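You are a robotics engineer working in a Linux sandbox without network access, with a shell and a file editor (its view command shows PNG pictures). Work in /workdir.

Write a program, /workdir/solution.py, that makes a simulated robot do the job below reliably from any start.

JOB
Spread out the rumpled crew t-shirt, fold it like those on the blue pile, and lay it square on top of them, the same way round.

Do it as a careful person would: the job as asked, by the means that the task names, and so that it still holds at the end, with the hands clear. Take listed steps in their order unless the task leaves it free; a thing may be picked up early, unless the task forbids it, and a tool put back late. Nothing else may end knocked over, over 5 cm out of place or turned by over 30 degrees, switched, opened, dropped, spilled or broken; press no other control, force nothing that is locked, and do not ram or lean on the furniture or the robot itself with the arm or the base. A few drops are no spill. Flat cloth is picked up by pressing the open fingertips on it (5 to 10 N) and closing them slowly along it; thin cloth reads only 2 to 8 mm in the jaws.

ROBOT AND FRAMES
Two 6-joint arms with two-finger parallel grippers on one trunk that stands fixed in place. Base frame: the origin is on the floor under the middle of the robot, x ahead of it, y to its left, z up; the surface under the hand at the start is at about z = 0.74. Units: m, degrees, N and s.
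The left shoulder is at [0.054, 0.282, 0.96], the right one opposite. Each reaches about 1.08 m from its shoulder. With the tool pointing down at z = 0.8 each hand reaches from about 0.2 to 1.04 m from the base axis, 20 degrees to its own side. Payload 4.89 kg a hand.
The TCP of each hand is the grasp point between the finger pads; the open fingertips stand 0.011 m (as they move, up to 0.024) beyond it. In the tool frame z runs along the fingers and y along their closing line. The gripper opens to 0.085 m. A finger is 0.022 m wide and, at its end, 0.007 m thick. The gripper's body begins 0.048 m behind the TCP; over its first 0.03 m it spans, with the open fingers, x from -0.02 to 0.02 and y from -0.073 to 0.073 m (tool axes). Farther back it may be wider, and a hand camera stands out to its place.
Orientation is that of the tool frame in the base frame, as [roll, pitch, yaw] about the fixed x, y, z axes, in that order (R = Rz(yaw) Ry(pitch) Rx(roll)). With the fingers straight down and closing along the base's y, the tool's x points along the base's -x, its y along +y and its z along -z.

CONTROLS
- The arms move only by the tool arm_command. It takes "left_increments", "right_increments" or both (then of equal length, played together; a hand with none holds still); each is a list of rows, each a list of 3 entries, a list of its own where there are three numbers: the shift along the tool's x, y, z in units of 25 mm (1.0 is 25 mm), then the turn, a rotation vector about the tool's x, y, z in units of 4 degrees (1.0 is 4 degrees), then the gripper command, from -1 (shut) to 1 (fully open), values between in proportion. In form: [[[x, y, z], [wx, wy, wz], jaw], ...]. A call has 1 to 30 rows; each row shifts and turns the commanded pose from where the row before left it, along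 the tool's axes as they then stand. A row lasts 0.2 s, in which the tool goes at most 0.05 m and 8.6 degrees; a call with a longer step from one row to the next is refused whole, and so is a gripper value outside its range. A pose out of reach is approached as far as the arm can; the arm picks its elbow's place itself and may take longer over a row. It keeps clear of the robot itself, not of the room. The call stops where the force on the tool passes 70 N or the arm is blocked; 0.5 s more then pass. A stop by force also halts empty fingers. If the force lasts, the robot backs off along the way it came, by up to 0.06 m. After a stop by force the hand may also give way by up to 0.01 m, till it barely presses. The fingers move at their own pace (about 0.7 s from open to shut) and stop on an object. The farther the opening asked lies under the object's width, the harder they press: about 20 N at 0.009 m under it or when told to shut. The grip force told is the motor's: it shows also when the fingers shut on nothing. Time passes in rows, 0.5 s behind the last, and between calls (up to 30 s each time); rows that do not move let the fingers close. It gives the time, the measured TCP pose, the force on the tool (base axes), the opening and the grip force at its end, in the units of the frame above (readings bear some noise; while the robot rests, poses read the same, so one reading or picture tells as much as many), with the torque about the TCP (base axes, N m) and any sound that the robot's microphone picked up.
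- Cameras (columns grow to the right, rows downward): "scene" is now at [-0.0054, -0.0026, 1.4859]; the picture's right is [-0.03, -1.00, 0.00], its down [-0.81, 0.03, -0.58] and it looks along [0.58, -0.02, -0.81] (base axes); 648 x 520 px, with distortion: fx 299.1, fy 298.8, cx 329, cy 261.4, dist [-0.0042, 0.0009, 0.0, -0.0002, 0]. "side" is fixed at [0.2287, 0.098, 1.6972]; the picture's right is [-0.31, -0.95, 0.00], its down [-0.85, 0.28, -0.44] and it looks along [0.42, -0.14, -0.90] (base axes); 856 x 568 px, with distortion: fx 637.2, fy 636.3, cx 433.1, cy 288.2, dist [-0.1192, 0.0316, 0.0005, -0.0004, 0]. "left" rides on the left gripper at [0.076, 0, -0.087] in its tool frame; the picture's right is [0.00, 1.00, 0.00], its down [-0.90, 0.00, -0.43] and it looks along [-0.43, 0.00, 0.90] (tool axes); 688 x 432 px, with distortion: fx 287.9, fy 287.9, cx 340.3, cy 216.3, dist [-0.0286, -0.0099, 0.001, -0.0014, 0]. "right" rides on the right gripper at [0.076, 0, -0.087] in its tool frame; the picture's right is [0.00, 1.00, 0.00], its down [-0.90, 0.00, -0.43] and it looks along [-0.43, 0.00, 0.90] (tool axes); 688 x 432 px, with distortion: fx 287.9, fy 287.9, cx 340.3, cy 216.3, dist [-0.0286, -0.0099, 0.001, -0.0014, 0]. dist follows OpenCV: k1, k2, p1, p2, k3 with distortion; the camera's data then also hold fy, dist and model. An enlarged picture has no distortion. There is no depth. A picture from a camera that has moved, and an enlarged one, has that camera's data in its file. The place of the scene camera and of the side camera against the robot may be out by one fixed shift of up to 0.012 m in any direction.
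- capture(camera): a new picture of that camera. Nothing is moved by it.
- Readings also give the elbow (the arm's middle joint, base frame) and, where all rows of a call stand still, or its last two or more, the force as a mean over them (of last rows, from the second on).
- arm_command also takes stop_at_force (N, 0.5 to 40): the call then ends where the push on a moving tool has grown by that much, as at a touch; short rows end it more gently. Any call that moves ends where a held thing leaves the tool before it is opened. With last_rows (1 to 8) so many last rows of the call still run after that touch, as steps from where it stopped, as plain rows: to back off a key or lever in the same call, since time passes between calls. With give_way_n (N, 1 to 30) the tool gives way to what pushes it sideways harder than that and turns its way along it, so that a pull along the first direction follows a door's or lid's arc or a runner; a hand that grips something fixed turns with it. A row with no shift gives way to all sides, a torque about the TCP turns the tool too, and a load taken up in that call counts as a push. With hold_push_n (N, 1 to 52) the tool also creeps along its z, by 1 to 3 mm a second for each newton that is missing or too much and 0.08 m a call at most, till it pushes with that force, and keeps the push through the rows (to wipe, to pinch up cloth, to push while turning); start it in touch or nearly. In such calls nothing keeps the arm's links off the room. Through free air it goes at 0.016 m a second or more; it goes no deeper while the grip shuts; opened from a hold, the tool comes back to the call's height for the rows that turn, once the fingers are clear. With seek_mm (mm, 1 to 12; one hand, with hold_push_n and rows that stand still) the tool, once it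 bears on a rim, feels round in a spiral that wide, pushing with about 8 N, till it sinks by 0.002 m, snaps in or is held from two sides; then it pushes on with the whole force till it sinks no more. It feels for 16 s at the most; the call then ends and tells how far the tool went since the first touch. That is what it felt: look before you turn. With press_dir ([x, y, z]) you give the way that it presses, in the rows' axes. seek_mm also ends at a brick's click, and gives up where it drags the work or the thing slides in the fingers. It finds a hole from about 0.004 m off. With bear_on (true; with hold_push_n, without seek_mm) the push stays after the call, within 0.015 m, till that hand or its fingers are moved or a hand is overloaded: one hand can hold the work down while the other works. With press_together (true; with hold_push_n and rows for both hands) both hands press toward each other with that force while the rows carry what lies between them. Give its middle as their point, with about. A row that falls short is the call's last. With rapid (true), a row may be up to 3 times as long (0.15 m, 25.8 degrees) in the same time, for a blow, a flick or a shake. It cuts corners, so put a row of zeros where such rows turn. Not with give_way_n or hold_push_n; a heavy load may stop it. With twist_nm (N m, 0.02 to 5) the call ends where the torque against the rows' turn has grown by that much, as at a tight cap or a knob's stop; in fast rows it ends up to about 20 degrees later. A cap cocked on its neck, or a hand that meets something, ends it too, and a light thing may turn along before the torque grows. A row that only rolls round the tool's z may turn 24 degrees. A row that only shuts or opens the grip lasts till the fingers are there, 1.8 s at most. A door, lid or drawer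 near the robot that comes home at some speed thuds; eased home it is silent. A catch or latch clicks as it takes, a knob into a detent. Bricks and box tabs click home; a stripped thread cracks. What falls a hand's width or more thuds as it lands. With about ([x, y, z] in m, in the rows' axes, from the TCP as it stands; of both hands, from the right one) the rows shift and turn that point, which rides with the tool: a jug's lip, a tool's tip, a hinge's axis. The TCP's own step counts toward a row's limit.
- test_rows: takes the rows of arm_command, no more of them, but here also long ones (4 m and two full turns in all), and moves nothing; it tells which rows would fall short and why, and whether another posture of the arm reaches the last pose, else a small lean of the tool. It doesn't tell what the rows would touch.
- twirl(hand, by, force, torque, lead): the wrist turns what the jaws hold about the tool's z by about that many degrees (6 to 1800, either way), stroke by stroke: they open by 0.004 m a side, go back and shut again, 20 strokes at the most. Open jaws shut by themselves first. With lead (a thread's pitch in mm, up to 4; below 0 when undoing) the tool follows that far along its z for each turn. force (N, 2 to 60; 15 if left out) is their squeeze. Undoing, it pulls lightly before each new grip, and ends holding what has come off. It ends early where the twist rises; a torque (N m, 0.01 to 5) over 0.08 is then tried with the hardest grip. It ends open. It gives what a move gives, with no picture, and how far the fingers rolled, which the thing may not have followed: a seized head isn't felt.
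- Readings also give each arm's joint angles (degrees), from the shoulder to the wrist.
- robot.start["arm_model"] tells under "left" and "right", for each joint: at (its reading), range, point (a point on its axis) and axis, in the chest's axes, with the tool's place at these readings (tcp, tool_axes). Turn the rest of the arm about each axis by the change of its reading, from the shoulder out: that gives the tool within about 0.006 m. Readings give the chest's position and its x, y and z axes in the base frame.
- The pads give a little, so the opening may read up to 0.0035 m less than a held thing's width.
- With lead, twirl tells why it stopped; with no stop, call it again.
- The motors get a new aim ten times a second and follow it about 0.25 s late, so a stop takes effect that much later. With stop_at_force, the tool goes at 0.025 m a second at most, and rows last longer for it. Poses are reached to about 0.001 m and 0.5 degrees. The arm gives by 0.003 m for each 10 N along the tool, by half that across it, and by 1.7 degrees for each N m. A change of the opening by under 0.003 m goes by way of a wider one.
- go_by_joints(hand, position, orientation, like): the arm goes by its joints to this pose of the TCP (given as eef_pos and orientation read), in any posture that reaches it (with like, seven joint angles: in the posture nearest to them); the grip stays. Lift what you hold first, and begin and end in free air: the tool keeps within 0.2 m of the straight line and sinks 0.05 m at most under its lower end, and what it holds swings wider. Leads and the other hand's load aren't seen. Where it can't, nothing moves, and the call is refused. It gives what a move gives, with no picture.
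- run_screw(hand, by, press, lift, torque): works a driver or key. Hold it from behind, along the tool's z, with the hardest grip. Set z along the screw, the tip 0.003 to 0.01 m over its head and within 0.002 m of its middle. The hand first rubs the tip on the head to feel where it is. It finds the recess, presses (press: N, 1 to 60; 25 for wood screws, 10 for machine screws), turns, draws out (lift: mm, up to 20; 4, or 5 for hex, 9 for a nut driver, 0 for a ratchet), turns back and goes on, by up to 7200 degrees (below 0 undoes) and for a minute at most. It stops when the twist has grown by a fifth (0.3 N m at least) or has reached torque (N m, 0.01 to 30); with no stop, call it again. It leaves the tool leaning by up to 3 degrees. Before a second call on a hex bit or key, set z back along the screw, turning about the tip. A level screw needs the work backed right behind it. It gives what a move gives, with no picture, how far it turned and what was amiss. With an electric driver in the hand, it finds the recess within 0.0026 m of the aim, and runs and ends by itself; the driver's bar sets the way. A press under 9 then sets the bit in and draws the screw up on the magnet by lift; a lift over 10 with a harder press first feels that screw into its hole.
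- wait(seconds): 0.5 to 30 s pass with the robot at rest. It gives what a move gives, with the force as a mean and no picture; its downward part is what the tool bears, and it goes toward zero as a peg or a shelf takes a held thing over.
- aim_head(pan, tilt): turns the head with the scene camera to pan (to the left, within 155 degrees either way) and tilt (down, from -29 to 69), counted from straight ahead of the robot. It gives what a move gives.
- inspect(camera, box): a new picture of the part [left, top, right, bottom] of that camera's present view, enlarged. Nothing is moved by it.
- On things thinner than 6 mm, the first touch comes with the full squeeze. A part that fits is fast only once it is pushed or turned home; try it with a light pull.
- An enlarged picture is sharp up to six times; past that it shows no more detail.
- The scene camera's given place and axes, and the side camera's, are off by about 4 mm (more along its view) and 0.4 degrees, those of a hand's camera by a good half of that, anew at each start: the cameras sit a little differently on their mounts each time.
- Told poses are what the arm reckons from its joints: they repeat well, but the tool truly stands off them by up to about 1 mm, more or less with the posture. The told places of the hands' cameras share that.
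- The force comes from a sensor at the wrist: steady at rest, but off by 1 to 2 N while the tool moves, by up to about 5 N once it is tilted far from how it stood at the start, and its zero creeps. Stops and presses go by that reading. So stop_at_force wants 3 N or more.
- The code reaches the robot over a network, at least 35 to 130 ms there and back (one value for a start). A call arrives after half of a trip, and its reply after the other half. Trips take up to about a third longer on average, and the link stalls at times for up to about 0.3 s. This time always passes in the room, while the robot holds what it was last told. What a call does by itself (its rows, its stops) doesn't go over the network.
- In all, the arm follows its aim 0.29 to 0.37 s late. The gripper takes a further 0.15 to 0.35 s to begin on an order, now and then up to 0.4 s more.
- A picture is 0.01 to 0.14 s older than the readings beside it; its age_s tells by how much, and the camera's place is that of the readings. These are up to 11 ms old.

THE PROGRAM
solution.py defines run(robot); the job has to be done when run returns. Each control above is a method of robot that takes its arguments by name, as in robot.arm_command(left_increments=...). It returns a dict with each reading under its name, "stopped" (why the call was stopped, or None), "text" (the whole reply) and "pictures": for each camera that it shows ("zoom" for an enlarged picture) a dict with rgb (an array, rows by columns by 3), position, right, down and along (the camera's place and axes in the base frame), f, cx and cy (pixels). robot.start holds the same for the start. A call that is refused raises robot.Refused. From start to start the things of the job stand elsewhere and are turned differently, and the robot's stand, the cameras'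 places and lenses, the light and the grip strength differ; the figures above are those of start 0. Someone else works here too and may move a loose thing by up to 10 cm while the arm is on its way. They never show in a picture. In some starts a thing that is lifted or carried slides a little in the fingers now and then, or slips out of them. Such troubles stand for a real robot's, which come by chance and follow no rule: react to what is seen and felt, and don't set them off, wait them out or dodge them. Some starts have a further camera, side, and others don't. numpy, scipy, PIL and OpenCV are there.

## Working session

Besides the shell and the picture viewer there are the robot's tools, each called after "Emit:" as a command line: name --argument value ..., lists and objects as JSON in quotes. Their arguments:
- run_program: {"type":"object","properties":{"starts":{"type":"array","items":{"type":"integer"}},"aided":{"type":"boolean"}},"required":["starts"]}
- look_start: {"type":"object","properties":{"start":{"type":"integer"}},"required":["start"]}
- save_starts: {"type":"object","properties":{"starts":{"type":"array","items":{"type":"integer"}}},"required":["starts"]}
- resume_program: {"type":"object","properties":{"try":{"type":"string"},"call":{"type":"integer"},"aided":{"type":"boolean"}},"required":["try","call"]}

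Start 0 reads:
clock: 0.0
left_eef_pos: [0.707, 0.2585, 1.0077]
left_orientation: [180.0, 0.0, -180.0]
left_contact_force: [0.0, 0.0, 0.0]
left_torque: [0.0, 0.0, 0.0]
left_grip_width: 0.0852
left_finger_force: 0.0
left_joint angles: [2.4, 24.1, 0.0, 80.3, 104.5, 90.0, 2.4]
left_elbow: [0.233, 0.4061, 1.3481]
right_eef_pos: [0.6707, -0.3932, 1.0671]
right_orientation: [-180.0, 0.0, 180.0]
right_contact_force: [0.0, 0.0, 0.0]
right_torque: [0.0, 0.0, 0.0]
right_grip_width: 0.0852
right_finger_force: 0.1
right_joint angles: [-10.1, 14.9, 0.0, 84.2, 99.1, 90.0, -10.1]
right_elbow: [0.169, -0.4322, 1.3709]
chest position: [0.0, 0.0001, 0.9599]
chest axes: [[1.0, 0.0, 0.0], [0.0, 1.0, 0.0], [0.0, 0.0, 1.0]]
head pan, tilt: [-1.9, 54.2]
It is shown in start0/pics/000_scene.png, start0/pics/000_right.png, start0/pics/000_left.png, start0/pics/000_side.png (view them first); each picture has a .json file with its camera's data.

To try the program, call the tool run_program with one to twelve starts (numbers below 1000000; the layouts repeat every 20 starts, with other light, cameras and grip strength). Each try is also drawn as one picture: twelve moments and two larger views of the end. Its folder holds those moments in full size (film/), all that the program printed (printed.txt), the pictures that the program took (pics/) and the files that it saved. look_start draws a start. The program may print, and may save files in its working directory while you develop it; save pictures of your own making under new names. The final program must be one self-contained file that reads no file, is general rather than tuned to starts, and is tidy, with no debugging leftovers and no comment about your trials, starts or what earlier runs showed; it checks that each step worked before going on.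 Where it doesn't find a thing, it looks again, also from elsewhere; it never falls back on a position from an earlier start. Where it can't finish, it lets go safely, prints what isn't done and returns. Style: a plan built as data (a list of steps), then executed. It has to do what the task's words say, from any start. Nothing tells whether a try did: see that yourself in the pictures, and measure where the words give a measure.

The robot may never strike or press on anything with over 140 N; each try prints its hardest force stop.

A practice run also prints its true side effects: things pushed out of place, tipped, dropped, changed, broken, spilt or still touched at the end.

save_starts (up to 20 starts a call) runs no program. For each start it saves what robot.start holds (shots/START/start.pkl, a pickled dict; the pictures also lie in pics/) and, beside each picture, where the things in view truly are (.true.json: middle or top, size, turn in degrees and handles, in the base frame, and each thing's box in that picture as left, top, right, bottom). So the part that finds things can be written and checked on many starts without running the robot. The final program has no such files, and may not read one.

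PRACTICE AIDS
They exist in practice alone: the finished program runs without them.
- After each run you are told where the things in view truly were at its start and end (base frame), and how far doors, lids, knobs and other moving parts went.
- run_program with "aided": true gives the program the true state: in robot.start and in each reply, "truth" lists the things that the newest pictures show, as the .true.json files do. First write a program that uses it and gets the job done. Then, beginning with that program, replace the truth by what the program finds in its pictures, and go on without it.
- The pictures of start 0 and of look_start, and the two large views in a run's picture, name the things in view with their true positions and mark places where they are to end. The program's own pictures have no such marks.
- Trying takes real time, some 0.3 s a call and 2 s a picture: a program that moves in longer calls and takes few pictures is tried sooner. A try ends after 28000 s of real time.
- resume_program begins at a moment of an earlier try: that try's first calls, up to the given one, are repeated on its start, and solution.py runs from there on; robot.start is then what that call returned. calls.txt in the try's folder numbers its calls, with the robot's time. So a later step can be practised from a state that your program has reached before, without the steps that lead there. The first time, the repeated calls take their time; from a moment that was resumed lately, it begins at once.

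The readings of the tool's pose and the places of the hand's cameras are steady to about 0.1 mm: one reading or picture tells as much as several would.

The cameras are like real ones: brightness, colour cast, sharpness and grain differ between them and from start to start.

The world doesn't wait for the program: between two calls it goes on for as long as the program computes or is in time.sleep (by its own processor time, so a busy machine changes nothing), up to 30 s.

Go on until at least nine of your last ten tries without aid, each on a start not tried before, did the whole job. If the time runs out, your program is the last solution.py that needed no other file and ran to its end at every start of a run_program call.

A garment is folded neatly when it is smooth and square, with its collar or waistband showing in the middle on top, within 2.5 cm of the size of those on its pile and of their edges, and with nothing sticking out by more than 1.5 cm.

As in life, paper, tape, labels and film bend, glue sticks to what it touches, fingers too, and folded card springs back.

```bash
cd /workdir; ls -laR . | head -50; cat start0/pics/*.json; nproc; free -g; python3 -V; pip list 2>/dev/null
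```

```text
.:
total 16
drwxr-xr-x  4 agent agent 4096 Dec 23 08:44 .
drwxr-xr-x 22 root  root  4096 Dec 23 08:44 ..
drwxr-xr-x  2 agent agent 4096 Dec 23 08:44 pics
drwxr-xr-x  3 agent agent 4096 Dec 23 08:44 start0

./pics:
total 8
drwxr-xr-x 2 agent agent 4096 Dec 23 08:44 .
drwxr-xr-x 4 agent agent 4096 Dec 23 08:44 ..

./start0:
total 12
drwxr-xr-x 3 agent agent 4096 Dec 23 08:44 .
drwxr-xr-x 4 agent agent 4096 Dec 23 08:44 ..
drwxr-xr-x 2 agent agent 4096 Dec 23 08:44 pics

./start0/pics:
total 1700
drwxr-xr-x 2 agent agent   4096 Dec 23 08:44 .
drwxr-xr-x 3 agent agent   4096 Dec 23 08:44 ..
-rw-r--r-- 1 agent agent    273 Jan  1  1970 000_left.json
-rw-r--r-- 1 agent agent 345969 Jan  1  1970 000_left.png
-rw-r--r-- 1 agent agent    275 Jan  1  1970 000_right.json
-rw-r--r-- 1 agent agent 311833 Jan  1  1970 000_right.png
-rw-r--r-- 1 agent agent    277 Jan  1  1970 000_scene.json
-rw-r--r-- 1 agent agent 398070 Jan  1  1970 000_scene.png
-rw-r--r-- 1 agent agent    277 Jan  1  1970 000_side.json
-rw-r--r-- 1 agent agent 650707 Jan  1  1970 000_side.png
{"position": [0.6321, 0.2582, 1.0951], "right": [-0.0002, 1.0, 0.0008], "down": [0.9024, -0.0001, 0.431], "along": [0.431, 0.0008, -0.9024], "f": 287.9, "cx": 340.3, "cy": 216.3, "fy": 287.9, "dist": [-0.0286, -0.0099, 0.001, -0.0014, 0], "model": "radial", "age_s": 0.053}{"position": [0.5959, -0.3924, 1.1544], "right": [0.0002, 1.0, 0.0008], "down": [0.9021, -0.0004, 0.4314], "along": [0.4314, 0.0006, -0.9021], "f": 287.9, "cx": 340.3, "cy": 216.3, "fy": 287.9, "dist": [-0.0286, -0.0099, 0.001, -0.0014, 0], "model": "radial", "age_s": 0.025}{"position": [-0.0054, -0.0026, 1.4859], "right": [-0.0328, -0.9995, 0.0], "down": [-0.8109, 0.0266, -0.5846], "along": [0.5843, -0.0192, -0.8113], "f": 299.1, "cx": 329.0, "cy":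 261.4, "fy": 298.8, "dist": [-0.0042, 0.0009, 0.0, -0.0002, 0], "model": "radial", "age_s": 0.055}{"position": [0.2287, 0.098, 1.6972], "right": [-0.3107, -0.9505, 0.0], "down": [-0.8548, 0.2795, -0.4372], "along": [0.4156, -0.1359, -0.8994], "f": 637.2, "cx": 433.1, "cy": 288.2, "fy": 636.3, "dist": [-0.1192, 0.0316, 0.0005, -0.0004, 0], "model": "radial", "age_s": 0.088}2
               total        used        free      shared  buff/cache   available
Mem:               3           0           3           0           0           3
Swap:              0           0           0
Python 3.13.15
```

View /workdir/start0/pics/000_scene.png

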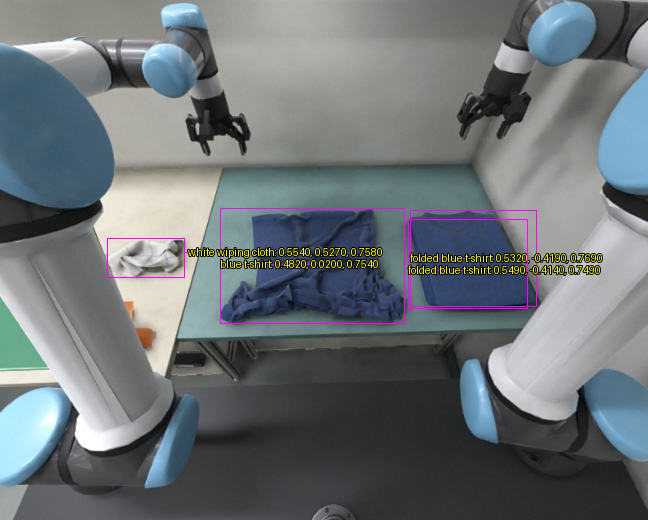

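View /workdir/start0/pics/000_side.png

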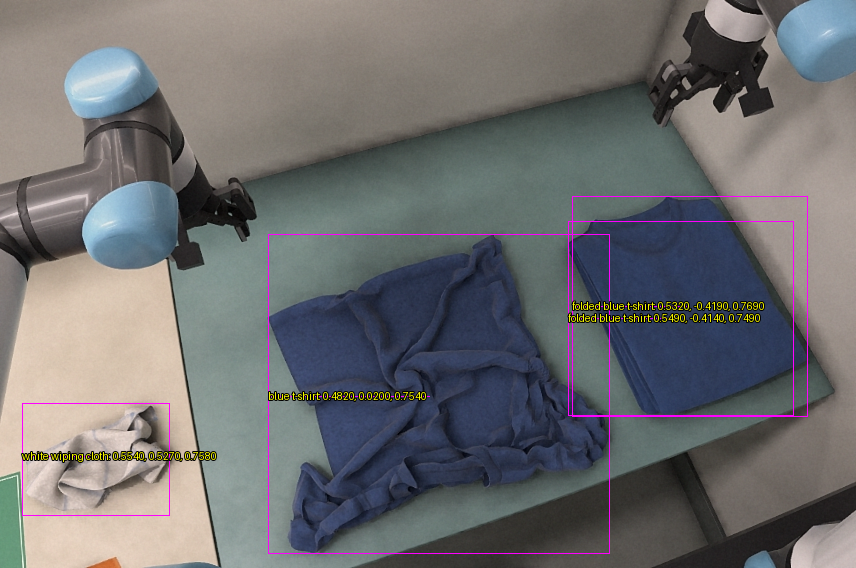

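View /workdir/start0/pics/000_left.png

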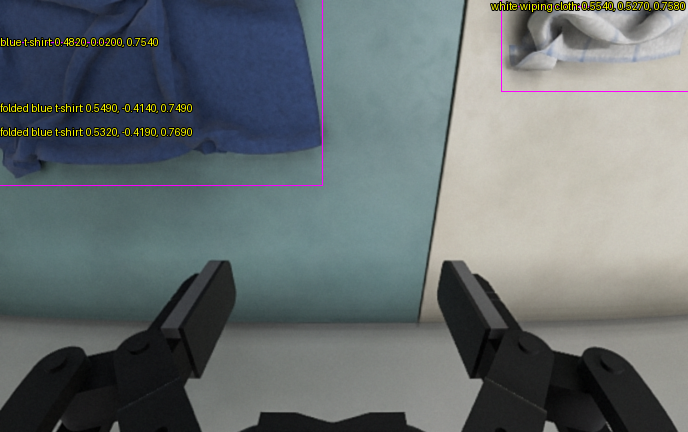

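View /workdir/start0/pics/000_right.png

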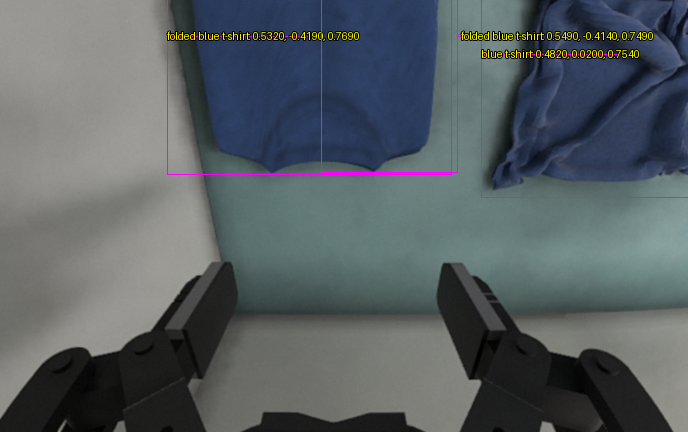

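Emit:
save_starts --starts '[0,1,2,3,4,5,6,7,8,9,10,11,12,13,14,15,16,17,18,19]'

```text
shots/0: start.pkl, pics/000_scene.true.json, pics/000_right.true.json, pics/000_left.true.json, pics/000_side.true.json
shots/1: start.pkl, pics/000_scene.true.json, pics/000_right.true.json, pics/000_left.true.json, pics/000_side.true.json
shots/2: start.pkl, pics/000_scene.true.json, pics/000_right.true.json, pics/000_left.true.json, pics/000_side.true.json
shots/3: start.pkl, pics/000_scene.true.json, pics/000_right.true.json, pics/000_left.true.json, pics/000_side.true.json
shots/4: start.pkl, pics/000_scene.true.json, pics/000_right.true.json, pics/000_left.true.json, pics/000_side.true.json
shots/5: start.pkl, pics/000_scene.true.json, pics/000_right.true.json, pics/000_left.true.json, pics/000_side.true.json
shots/6: start.pkl, pics/000_scene.true.json, pics/000_right.true.json, pics/000_left.true.json, pics/000_side.true.json
shots/7: start.pkl, pics/000_scene.true.json, pics/000_right.true.json, pics/000_left.true.json, pics/000_side.true.json
shots/8: start.pkl, pics/000_scene.true.json, pics/000_right.true.json, pics/000_left.true.json, pics/000_side.true.json
shots/9: start.pkl, pics/000_scene.true.json, pics/000_right.true.json, pics/000_left.true.json, pics/000_side.true.json
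shots/10: start.pkl, pics/000_scene.true.json, pics/000_right.true.json, pics/000_left.true.json, pics/000_side.true.json
shots/11: start.pkl, pics/000_scene.true.json, pics/000_right.true.json, pics/000_left.true.json, pics/000_side.true.json
shots/12: start.pkl, pics/000_scene.true.json, pics/000_right.true.json, pics/000_left.true.json, pics/000_side.true.json
shots/13: start.pkl, pics/000_scene.true.json, pics/000_right.true.json, pics/000_left.true.json, pics/000_side.true.json
shots/14: start.pkl, pics/000_scene.true.json, pics/000_right.true.json, pics/000_left.true.json, pics/000_side.true.json
shots/15: start.pkl, pics/000_scene.true.json, pics/000_right.true.json, pics/000_left.true.json, pics/000_side.true.json
shots/16: start.pkl, pics/000_scene.true.json, pics/000_right.true.json, pics/000_left.true.json, pics/000_side.true.json
shots/17: start.pkl, pics/000_scene.true.json, pics/000_right.true.json, pics/000_left.true.json, pics/000_side.true.json
shots/18: start.pkl, pics/000_scene.true.json, pics/000_right.true.json, pics/000_left.true.json, pics/000_side.true.json
shots/19: start.pkl, pics/000_scene.true.json, pics/000_right.true.json, pics/000_left.true.json, pics/000_side.true.json
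```

```bash
cd /workdir; ls shots/*/pics | head -30; cat shots/0/pics/000_scene.true.json; echo; python3 -c "
import pickle,pprint
s=pickle.load(open('shots/0/start.pkl','rb'))
for k,v in s.items():
    if k=='pictures':
        for c,p in v.items(): print(c,{a:(b.shape if a=='rgb' else b) for a,b in p.items()})
    else: print(k); pprint.pprint(v,width=200)
import numpy,scipy,cv2,PIL; print(numpy.__version__,scipy.__version__,cv2.__version__,PIL.__version__)
"; python3 -c "help('modules')" 2>/dev/null | tail -80; which gcc g++ cc clang
```

```text
shots/0/pics:
000_left.json
000_left.png
000_left.true.json
000_right.json
000_right.png
000_right.true.json
000_scene.json
000_scene.png
000_scene.true.json
000_side.json
000_side.png
000_side.true.json

shots/1/pics:
000_left.json
000_left.png
000_left.true.json
000_right.json
000_right.png
000_right.true.json
000_scene.json
000_scene.png
000_scene.true.json
000_side.json
000_side.png
000_side.true.json

shots/10/pics:
000_left.json
{"time_s": 0.0, "things": [{"name": "blue t-shirt", "centre": [0.482, 0.02, 0.754], "corners": [[0.343, 0.274, 0.746], [0.331, -0.188, 0.75], [0.741, -0.165, 0.751], [0.7, 0.238, 0.765]], "top_z": 0.819, "own_corners": [[0.736, -0.156, 0.746], [0.694, 0.237, 0.741], [0.343, 0.274, 0.746], [0.363, -0.187, 0.745]], "lies_open": 0.44, "neck": [0.363, 0.033, 0.776], "box": [220, 208, 404, 323]}, {"name": "folded blue t-shirt", "centre": [0.532, -0.419, 0.769], "size": [0.286, 0.372, 0.02], "yaw": -89.0, "tilt": 0, "foot_top_z": [0.76, 0.779], "box": [410, 210, 536, 306]}, {"name": "folded blue t-shirt", "centre": [0.549, -0.414, 0.749], "size": [0.286, 0.372, 0.02], "yaw": -91.0, "tilt": 0, "foot_top_z": [0.736, 0.762], "box": [408, 219, 527, 308]}, {"name": "white wiping cloth", "centre": [0.554,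 0.527, 0.758], "corners": [[0.503, 0.613, 0.75], [0.524, 0.435, 0.755], [0.617, 0.446, 0.747], [0.59, 0.657, 0.741]], "top_z": 0.795, "own_corners": [[0.595, 0.443, 0.741], [0.518, 0.48, 0.741], [0.507, 0.527, 0.741], [0.59, 0.657, 0.741]], "lies_open": 0.3, "box": [107, 238, 184, 277]}]}
stopped
None
text
('clock: 0.0\n'
 'left_eef_pos: [0.707, 0.2585, 1.0077]\n'
 'left_orientation: [180.0, 0.0, -180.0]\n'
 'left_contact_force: [0.0, 0.0, 0.0]\n'
 'left_torque: [0.0, 0.0, 0.0]\n'
 'left_grip_width: 0.0852\n'
 'left_finger_force: 0.0\n'
 'left_joint angles: [2.4, 24.1, 0.0, 80.3, 104.5, 90.0, 2.4]\n'
 'left_elbow: [0.233, 0.4061, 1.3481]\n'
 'right_eef_pos: [0.6707, -0.3932, 1.0671]\n'
 'right_orientation: [-180.0, 0.0, 180.0]\n'
 'right_contact_force: [0.0, 0.0, 0.0]\n'
 'right_torque: [0.0, 0.0, 0.0]\n'
 'right_grip_width: 0.0852\n'
 'right_finger_force: 0.1\n'
 'right_joint angles: [-10.1, 14.9, 0.0, 84.2, 99.1, 90.0, -10.1]\n'
 'right_elbow: [0.169, -0.4322, 1.3709]\n'
 'chest position: [0.0, 0.0001, 0.9599]\n'
 'chest axes: [[1.0, 0.0, 0.0], [0.0, 1.0, 0.0], [0.0, 0.0, 1.0]]\n'
 'head pan, tilt: [-1.9, 54.2]')
clock
0.0
left_eef_pos
[0.707, 0.2585, 1.0077]
left_orientation
[180.0, 0.0, -180.0]
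left_contact_force
[0.0, 0.0, 0.0]
left_torque
[0.0, 0.0, 0.0]
left_grip_width
0.0852
left_finger_force
0.0
left_joint angles
[2.4, 24.1, 0.0, 80.3, 104.5, 90.0, 2.4]
left_elbow
[0.233, 0.4061, 1.3481]
right_eef_pos
[0.6707, -0.3932, 1.0671]
right_orientation
[-180.0, 0.0, 180.0]
right_contact_force
[0.0, 0.0, 0.0]
right_torque
[0.0, 0.0, 0.0]
right_grip_width
0.0852
right_finger_force
0.1
right_joint angles
[-10.1, 14.9, 0.0, 84.2, 99.1, 90.0, -10.1]
right_elbow
[0.169, -0.4322, 1.3709]
chest position
[0.0, 0.0001, 0.9599]
chest axes
[[1.0, 0.0, 0.0], [0.0, 1.0, 0.0], [0.0, 0.0, 1.0]]
head pan, tilt
[-1.9, 54.2]
scene {'position': array([-0.0054, -0.0026,  1.4859]), 'right': array([-0.0328, -0.9995,  0.    ]), 'down': array([-0.8109,  0.0266, -0.5846]), 'along': array([ 0.5843, -0.0192, -0.8113]), 'f': 299.1, 'cx': 329.0, 'cy': 261.4, 'fy': 298.8, 'dist': array([-0.0042,  0.0009,  0.    , -0.0002,  0.    ]), 'model': 'radial', 'age_s': 0.055, 'rgb': (520, 648, 3)}
right {'position': array([ 0.5959, -0.3924,  1.1544]), 'right': array([2.e-04, 1.e+00, 8.e-04]), 'down': array([ 9.021e-01, -4.000e-04,  4.314e-01]), 'along': array([ 4.314e-01,  6.000e-04, -9.021e-01]), 'f': 287.9, 'cx': 340.3, 'cy': 216.3, 'fy': 287.9, 'dist': array([-0.0286, -0.0099,  0.001 , -0.0014,  0.    ]), 'model': 'radial', 'age_s': 0.025, 'rgb': (432, 688, 3)}
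left {'position': array([0.6321, 0.2582, 1.0951]), 'right': array([-2.e-04,  1.e+00,  8.e-04]), 'down': array([ 9.024e-01, -1.000e-04,  4.310e-01]), 'along': array([ 4.310e-01,  8.000e-04, -9.024e-01]), 'f': 287.9, 'cx': 340.3, 'cy': 216.3, 'fy': 287.9, 'dist': array([-0.0286, -0.0099,  0.001 , -0.0014,  0.    ]), 'model': 'radial', 'age_s': 0.053, 'rgb': (432, 688, 3)}
side {'position': array([0.2287, 0.098 , 1.6972]), 'right': array([-0.3107, -0.9505,  0.    ]), 'down': array([-0.8548,  0.2795, -0.4372]), 'along': array([ 0.4156, -0.1359, -0.8994]), 'f': 637.2, 'cx': 433.1, 'cy': 288.2, 'fy': 636.3, 'dist': array([-0.1192,  0.0316,  0.0005, -0.0004,  0.    ]), 'model': 'radial', 'age_s': 0.088, 'rgb': (568, 856, 3)}
arm_model
{'left': {'at': [2.43, 24.13, 0.0, 80.34, 104.49, 89.99, 2.43],
          'axis': [[0.0, 0.0, -1.0], [0.0423, 0.9991, 0.0], [0.0, 0.0, 0.0], [0.0423, 0.9991, 0.0], [-0.0423, -0.9991, 0.0], [0.9991, -0.0423, 0.0002], [-0.0002, 0.0002, 1.0]],
          'point': [[0.06, 0.42, 0.0], [0.0542, 0.2821, 0.0], [0.0542, 0.2821, 0.0], [0.2333, 0.4056, 0.3879], [0.6125, 0.3896, 0.2898], [0.6072, 0.2627, 0.2898], [0.7071, 0.2584, 0.1899]],
          'range': [[-170.0, 170.0], [-95.0, 112.0], [0.0, 0.0], [2.0, 164.0], [-66.0, 273.0], [-170.0, 170.0], [-175.0, 175.0]],
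          'slides': [False, False, False, False, False, False, False],
          'tcp': [0.7071, 0.2584, 0.0478],
          'tool_axes': [[-1.0, 0.0, -0.0002], [0.0, 1.0, -0.0002], [0.0002, -0.0002, -1.0]]},
 'right': {'at': [-10.14, 14.88, 0.0, 84.15, 99.08, 90.0, -10.1],
           'axis': [[0.0, 0.0, 1.0], [0.176, 0.9844, 0.0], [0.0, 0.0, 0.0], [0.176, 0.9844, 0.0], [-0.176, -0.9844, 0.0], [-0.9844, 0.176, -0.0008], [0.0008, -0.0002, -1.0]],
           'point': [[0.06, -0.42, 0.0], [0.0843, -0.2842, 0.0], [0.0843, -0.2842, 0.0], [0.1687, -0.4323, 0.4107], [0.5498, -0.5005, 0.3492], [0.5721, -0.3754, 0.3492], [0.6706, -0.3931, 0.2493]],
           'range': [[-170.0, 170.0], [-95.0, 112.0], [0.0, 0.0], [2.0, 164.0], [-66.0, 273.0], [-170.0, 170.0], [-175.0, 175.0]],
           'slides': [False, False, False, False, False, False, False],
           'tcp': [0.6708, -0.3931, 0.1072],
           'tool_axes': [[-1.0, 0.0006, -0.0008], [0.0006, 1.0, -0.0002], [0.0008, -0.0002, -1.0]]}}
2.3.5 1.16.1 4.12.0 12.3.0
__future__          _string             fileinput           resource
__hello__           _strptime           fnmatch             rlcompleter
__phello__          _struct             fractions           robot_link
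_abc                _suggestions        fsspec              runpy
_aix_support        _symtable           ftplib              sched
_android_support    _sysconfig          functools           scipy
_apple_support      _sysconfigdata__linux_x86_64-linux-gnu gc                  secrets
_ast                _testbuffer         genericpath         select
_asyncio            _testcapi           getopt              selectors
_bisect             _testclinic         getpass             shelve
_blake2             _testclinic_limited gettext             shlex
_bz2                _testexternalinspection glfw                shutil
_codecs             _testimportmultiple glob                signal
_codecs_cn          _testinternalcapi   graphlib            site
_codecs_hk          _testlimitedcapi    grp                 smtplib
_codecs_iso2022     _testmultiphase     gzip                socket
_codecs_jp          _testsinglephase    hashlib             socketserver
_codecs_kr          _thread             heapq               sqlite3
_codecs_tw          _threading_local    hmac                sre_compile
_collections        _tokenize           html                sre_constants
_collections_abc    _tracemalloc        http                sre_parse
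_colorize           _typing             idlelib             ssl
_compat_pickle      _uuid               imaplib             stat
_compression        _warnings           importlib           statistics
_contextvars        _weakref            importlib_resources string
_csv                _weakrefset         inspect             stringprep
_ctypes             _xxtestfuzz         io                  struct
_ctypes_test        _zoneinfo           ipaddress           subprocess
_curses             abc                 itertools           symtable
_curses_panel       absl                json                sys
_datetime           antigravity         keyword             sysconfig
_dbm                argparse            linecache           syslog
_decimal            array               locale              tabnanny
_elementtree        ast                 logging             tarfile
_functools          asyncio             lzma                tempfile
_gdbm               atexit              mailbox             termios
_hashlib            base64              marshal             test
_heapq              bdb                 math                textwrap
_imp                binascii            mimetypes           this
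_interpchannels     bisect              mmap                threading
_interpqueues       builtins            modulefinder        time
_interpreters       bz2                 mujoco              timeit
_io                 cProfile            multiprocessing     tkinter
_ios_support        calendar            netrc               token
_json               cmath               ntpath              tokenize
_locale             cmd                 nturl2path          tomllib
_lsprof             code                numbers             trace
_lzma               codecs              numpy               traceback
_markupbase         codeop              opcode              tracemalloc
_md5                collections         operator            tty
_multibytecodec     colorsys            optparse            turtle
_multiprocessing    compileall          os                  turtledemo
_opcode             concurrent          pathlib             types
_opcode_metadata    configparser        pdb                 typing
_operator           contextlib          pickle              typing_extensions
_osx_support        contextvars         pickletools         unicodedata
_pickle             copy                pkgutil             unittest
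_posixshmem         copyreg             platform            urllib
_posixsubprocess    csv                 plistlib            uuid
_py_abc             ctypes              poplib              venv
_pydatetime         curses              posix               warnings
_pydecimal          cv2                 posixpath           wave
_pyio               dataclasses         pprint              weakref
_pylong             datetime            profile             webbrowser
_pyrepl             dbm                 pstats              wsgiref
_queue              decimal             pty                 xml
_random             difflib             pwd                 xmlrpc
_sha1               dis                 py_compile          xxlimited
_sha2               doctest             pyclbr              xxlimited_35
_sha3               email               pydoc               xxsubtype
_signal             encodings           pydoc_data          zipapp
_sitebuiltins       ensurepip           pyexpat             zipfile
_socket             enum                queue               zipimport
_sqlite3            errno               quopri              zipp
_sre                etils               random              zlib
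_ssl                faulthandler        re                  zoneinfo

Enter any module name to get more help.  Or, type "modules spam" to search
for modules whose name or summary contain the string "spam".
which: no gcc in (/usr/local/sbin:/usr/local/bin:/usr/sbin:/usr/bin:/sbin:/bin)
which: no g++ in (/usr/local/sbin:/usr/local/bin:/usr/sbin:/usr/bin:/sbin:/bin)
which: no cc in (/usr/local/sbin:/usr/local/bin:/usr/sbin:/usr/bin:/sbin:/bin)
which: no clang in (/usr/local/sbin:/usr/local/bin:/usr/sbin:/usr/bin:/sbin:/bin)
```

```bash
cd /workdir; mkdir -p dev v; cat > dev/mont.py <<'E'
import pickle,cv2,numpy as np
ims=[]
for i in range(20):
    s=pickle.load(open(f'shots/{i}/start.pkl','rb'))
    im=s['pictures']['scene']['rgb'][:,:,::-1].copy()
    print(i,im.shape,list(s['pictures']),s['left_eef_pos'],s['right_eef_pos'],s.get('head pan, tilt'),s['pictures']['scene']['position'],s['pictures']['scene']['f'], s.get('chest position'))
    im=cv2.resize(im,(648,520))
    cv2.putText(im,str(i),(10,30),0,1,(0,0,255),2)
    ims.append(im)
for k in range(0,20,6):
    g=ims[k:k+6]
    while len(g)<6:g.append(np.zeros_like(ims[0]))
    cv2.imwrite(f'v/m{k}.png',np.vstack([np.hstack(g[:3]),np.hstack(g[3:])]))
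E
python3 dev/mont.py
```

```text
0 (520, 648, 3) ['scene', 'right', 'left', 'side'] [0.707, 0.2585, 1.0077] [0.6707, -0.3932, 1.0671] [-1.9, 54.2] [-0.0054 -0.0026  1.4859] 299.1 [0.0, 0.0001, 0.9599]
1 (520, 648, 3) ['scene', 'right', 'left', 'side'] [0.5318, 0.1769, 1.0179] [0.6623, -0.3451, 1.0032] [10.4, 51.9] [-0.004   0.0151  1.4892] 276.5 [0.0001, 0.0, 0.9601]
2 (520, 648, 3) ['scene', 'right', 'left', 'side'] [0.5497, 0.1099, 1.0896] [0.6205, -0.3491, 1.0538] [-0.7, 51.8] [-2.6000e-03 -1.1000e-03  1.4893e+00] 264.9 [0.0001, 0.0001, 0.9601]
3 (520, 648, 3) ['scene', 'right', 'left', 'side'] [0.5237, 0.2005, 1.0816] [0.647, -0.3162, 1.0649] [7.0, 47.2] [0.0018 0.0107 1.4962] 296.7 [0.0001, 0.0, 0.9599]
4 (520, 648, 3) ['scene', 'right', 'left', 'side'] [0.5185, 0.2136, 1.0441] [0.6557, -0.2944, 1.0033] [9.3, 52.8] [-0.0048  0.0133  1.4878] 327.6 [-0.0, -0.0, 0.9601]
5 (520, 648, 3) ['scene', 'right', 'left', 'side'] [0.6491, 0.2575, 1.0024] [0.6888, -0.3218, 1.0571] [1.9, 50.0] [-5.000e-04  2.800e-03  1.492e+00] 276.0 [0.0001, 0.0001, 0.9602]
6 (520, 648, 3) ['scene', 'right', 'left', 'side'] [0.5347, 0.1685, 1.0118] [0.6492, -0.3215, 1.0096] [7.6, 51.4] [-0.0029  0.0111  1.4898] 271.4 [0.0001, 0.0, 0.96]
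7 (520, 648, 3) ['scene', 'right', 'left', 'side'] [0.6496, 0.2308, 1.0869] [0.5143, -0.223, 1.0765] [10.1, 49.4] [-1.100e-03  1.500e-02  1.493e+00] 323.1 [-0.0, 0.0, 0.9597]
8 (520, 648, 3) ['scene', 'right', 'left', 'side'] [0.6282, 0.1846, 1.039] [0.5204, -0.3066, 1.0086] [1.3, 48.4] [1.2000e-03 2.0000e-03 1.4944e+00] 309.1 [0.0, 0.0001, 0.9601]
9 (520, 648, 3) ['scene', 'right', 'left', 'side'] [0.6675, 0.3068, 1.0454] [0.5438, -0.3253, 1.0047] [-1.3, 50.8] [-1.4000e-03 -2.0000e-03  1.4908e+00] 339.5 [0.0001, 0.0001, 0.9599]
10 (520, 648, 3) ['scene', 'right', 'left', 'side'] [0.6249, 0.2012, 1.009] [0.6944, -0.3078, 0.9953] [-3.4, 51.8] [-0.0026 -0.005   1.4894] 264.9 [0.0001, 0.0, 0.9601]
11 (520, 648, 3) ['scene', 'right', 'left', 'side'] [0.6969, 0.2953, 0.9845] [0.609, -0.2595, 1.0463] [2.8, 51.6] [-0.0024  0.0042  1.4896] 257.1 [0.0002, -0.0, 0.9601]
12 (520, 648, 3) ['scene', 'right', 'left', 'side'] [0.5404, 0.1506, 1.0702] [0.5078, -0.2376, 1.0635] [-8.1, 50.5] [-0.0019 -0.012   1.4913] 282.3 [0.0, 0.0001, 0.9602]
13 (520, 648, 3) ['scene', 'right', 'left', 'side'] [0.6521, 0.2475, 1.0625] [0.566, -0.3496, 1.0518] [-10.8, 53.6] [-0.006  -0.0153  1.4868] 274.3 [0.0001, 0.0001, 0.9598]
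14 (520, 648, 3) ['scene', 'right', 'left', 'side'] [0.5359, 0.1644, 1.0832] [0.6612, -0.2488, 1.0829] [2.8, 52.3] [-0.0032  0.004   1.4887] 258.9 [-0.0001, -0.0, 0.9601]
15 (520, 648, 3) ['scene', 'right', 'left', 'side'] [0.7071, 0.2393, 0.9904] [0.6341, -0.2317, 0.9965] [3.3, 47.7] [0.0019 0.0051 1.4955] 324.3 [-0.0001, 0.0, 0.96]
16 (520, 648, 3) ['scene', 'right', 'left', 'side'] [0.5699, 0.277, 1.0635] [0.5697, -0.3262, 1.0398] [2.8, 54.0] [-0.0051  0.004   1.4862] 264.6 [-0.0, 0.0, 0.9601]
17 (520, 648, 3) ['scene', 'right', 'left', 'side'] [0.5418, 0.1438, 1.0693] [0.6133, -0.261, 1.0494] [3.2, 52.1] [-0.0029  0.0047  1.4889] 287.0 [0.0001, 0.0, 0.96]
18 (520, 648, 3) ['scene', 'right', 'left', 'side'] [0.5424, 0.1417, 1.0243] [0.6102, -0.4459, 1.0099] [-0.9, 51.3] [-1.9000e-03 -1.2000e-03  1.4901e+00] 341.8 [-0.0003, -0.0001, 0.9599]
19 (520, 648, 3) ['scene', 'right', 'left', 'side'] [0.7293, 0.3217, 0.9879] [0.5784, -0.2654, 1.0514] [1.2, 51.3] [-0.0019  0.0018  1.4901] 257.3 [-0.0001, 0.0001, 0.9599]
```

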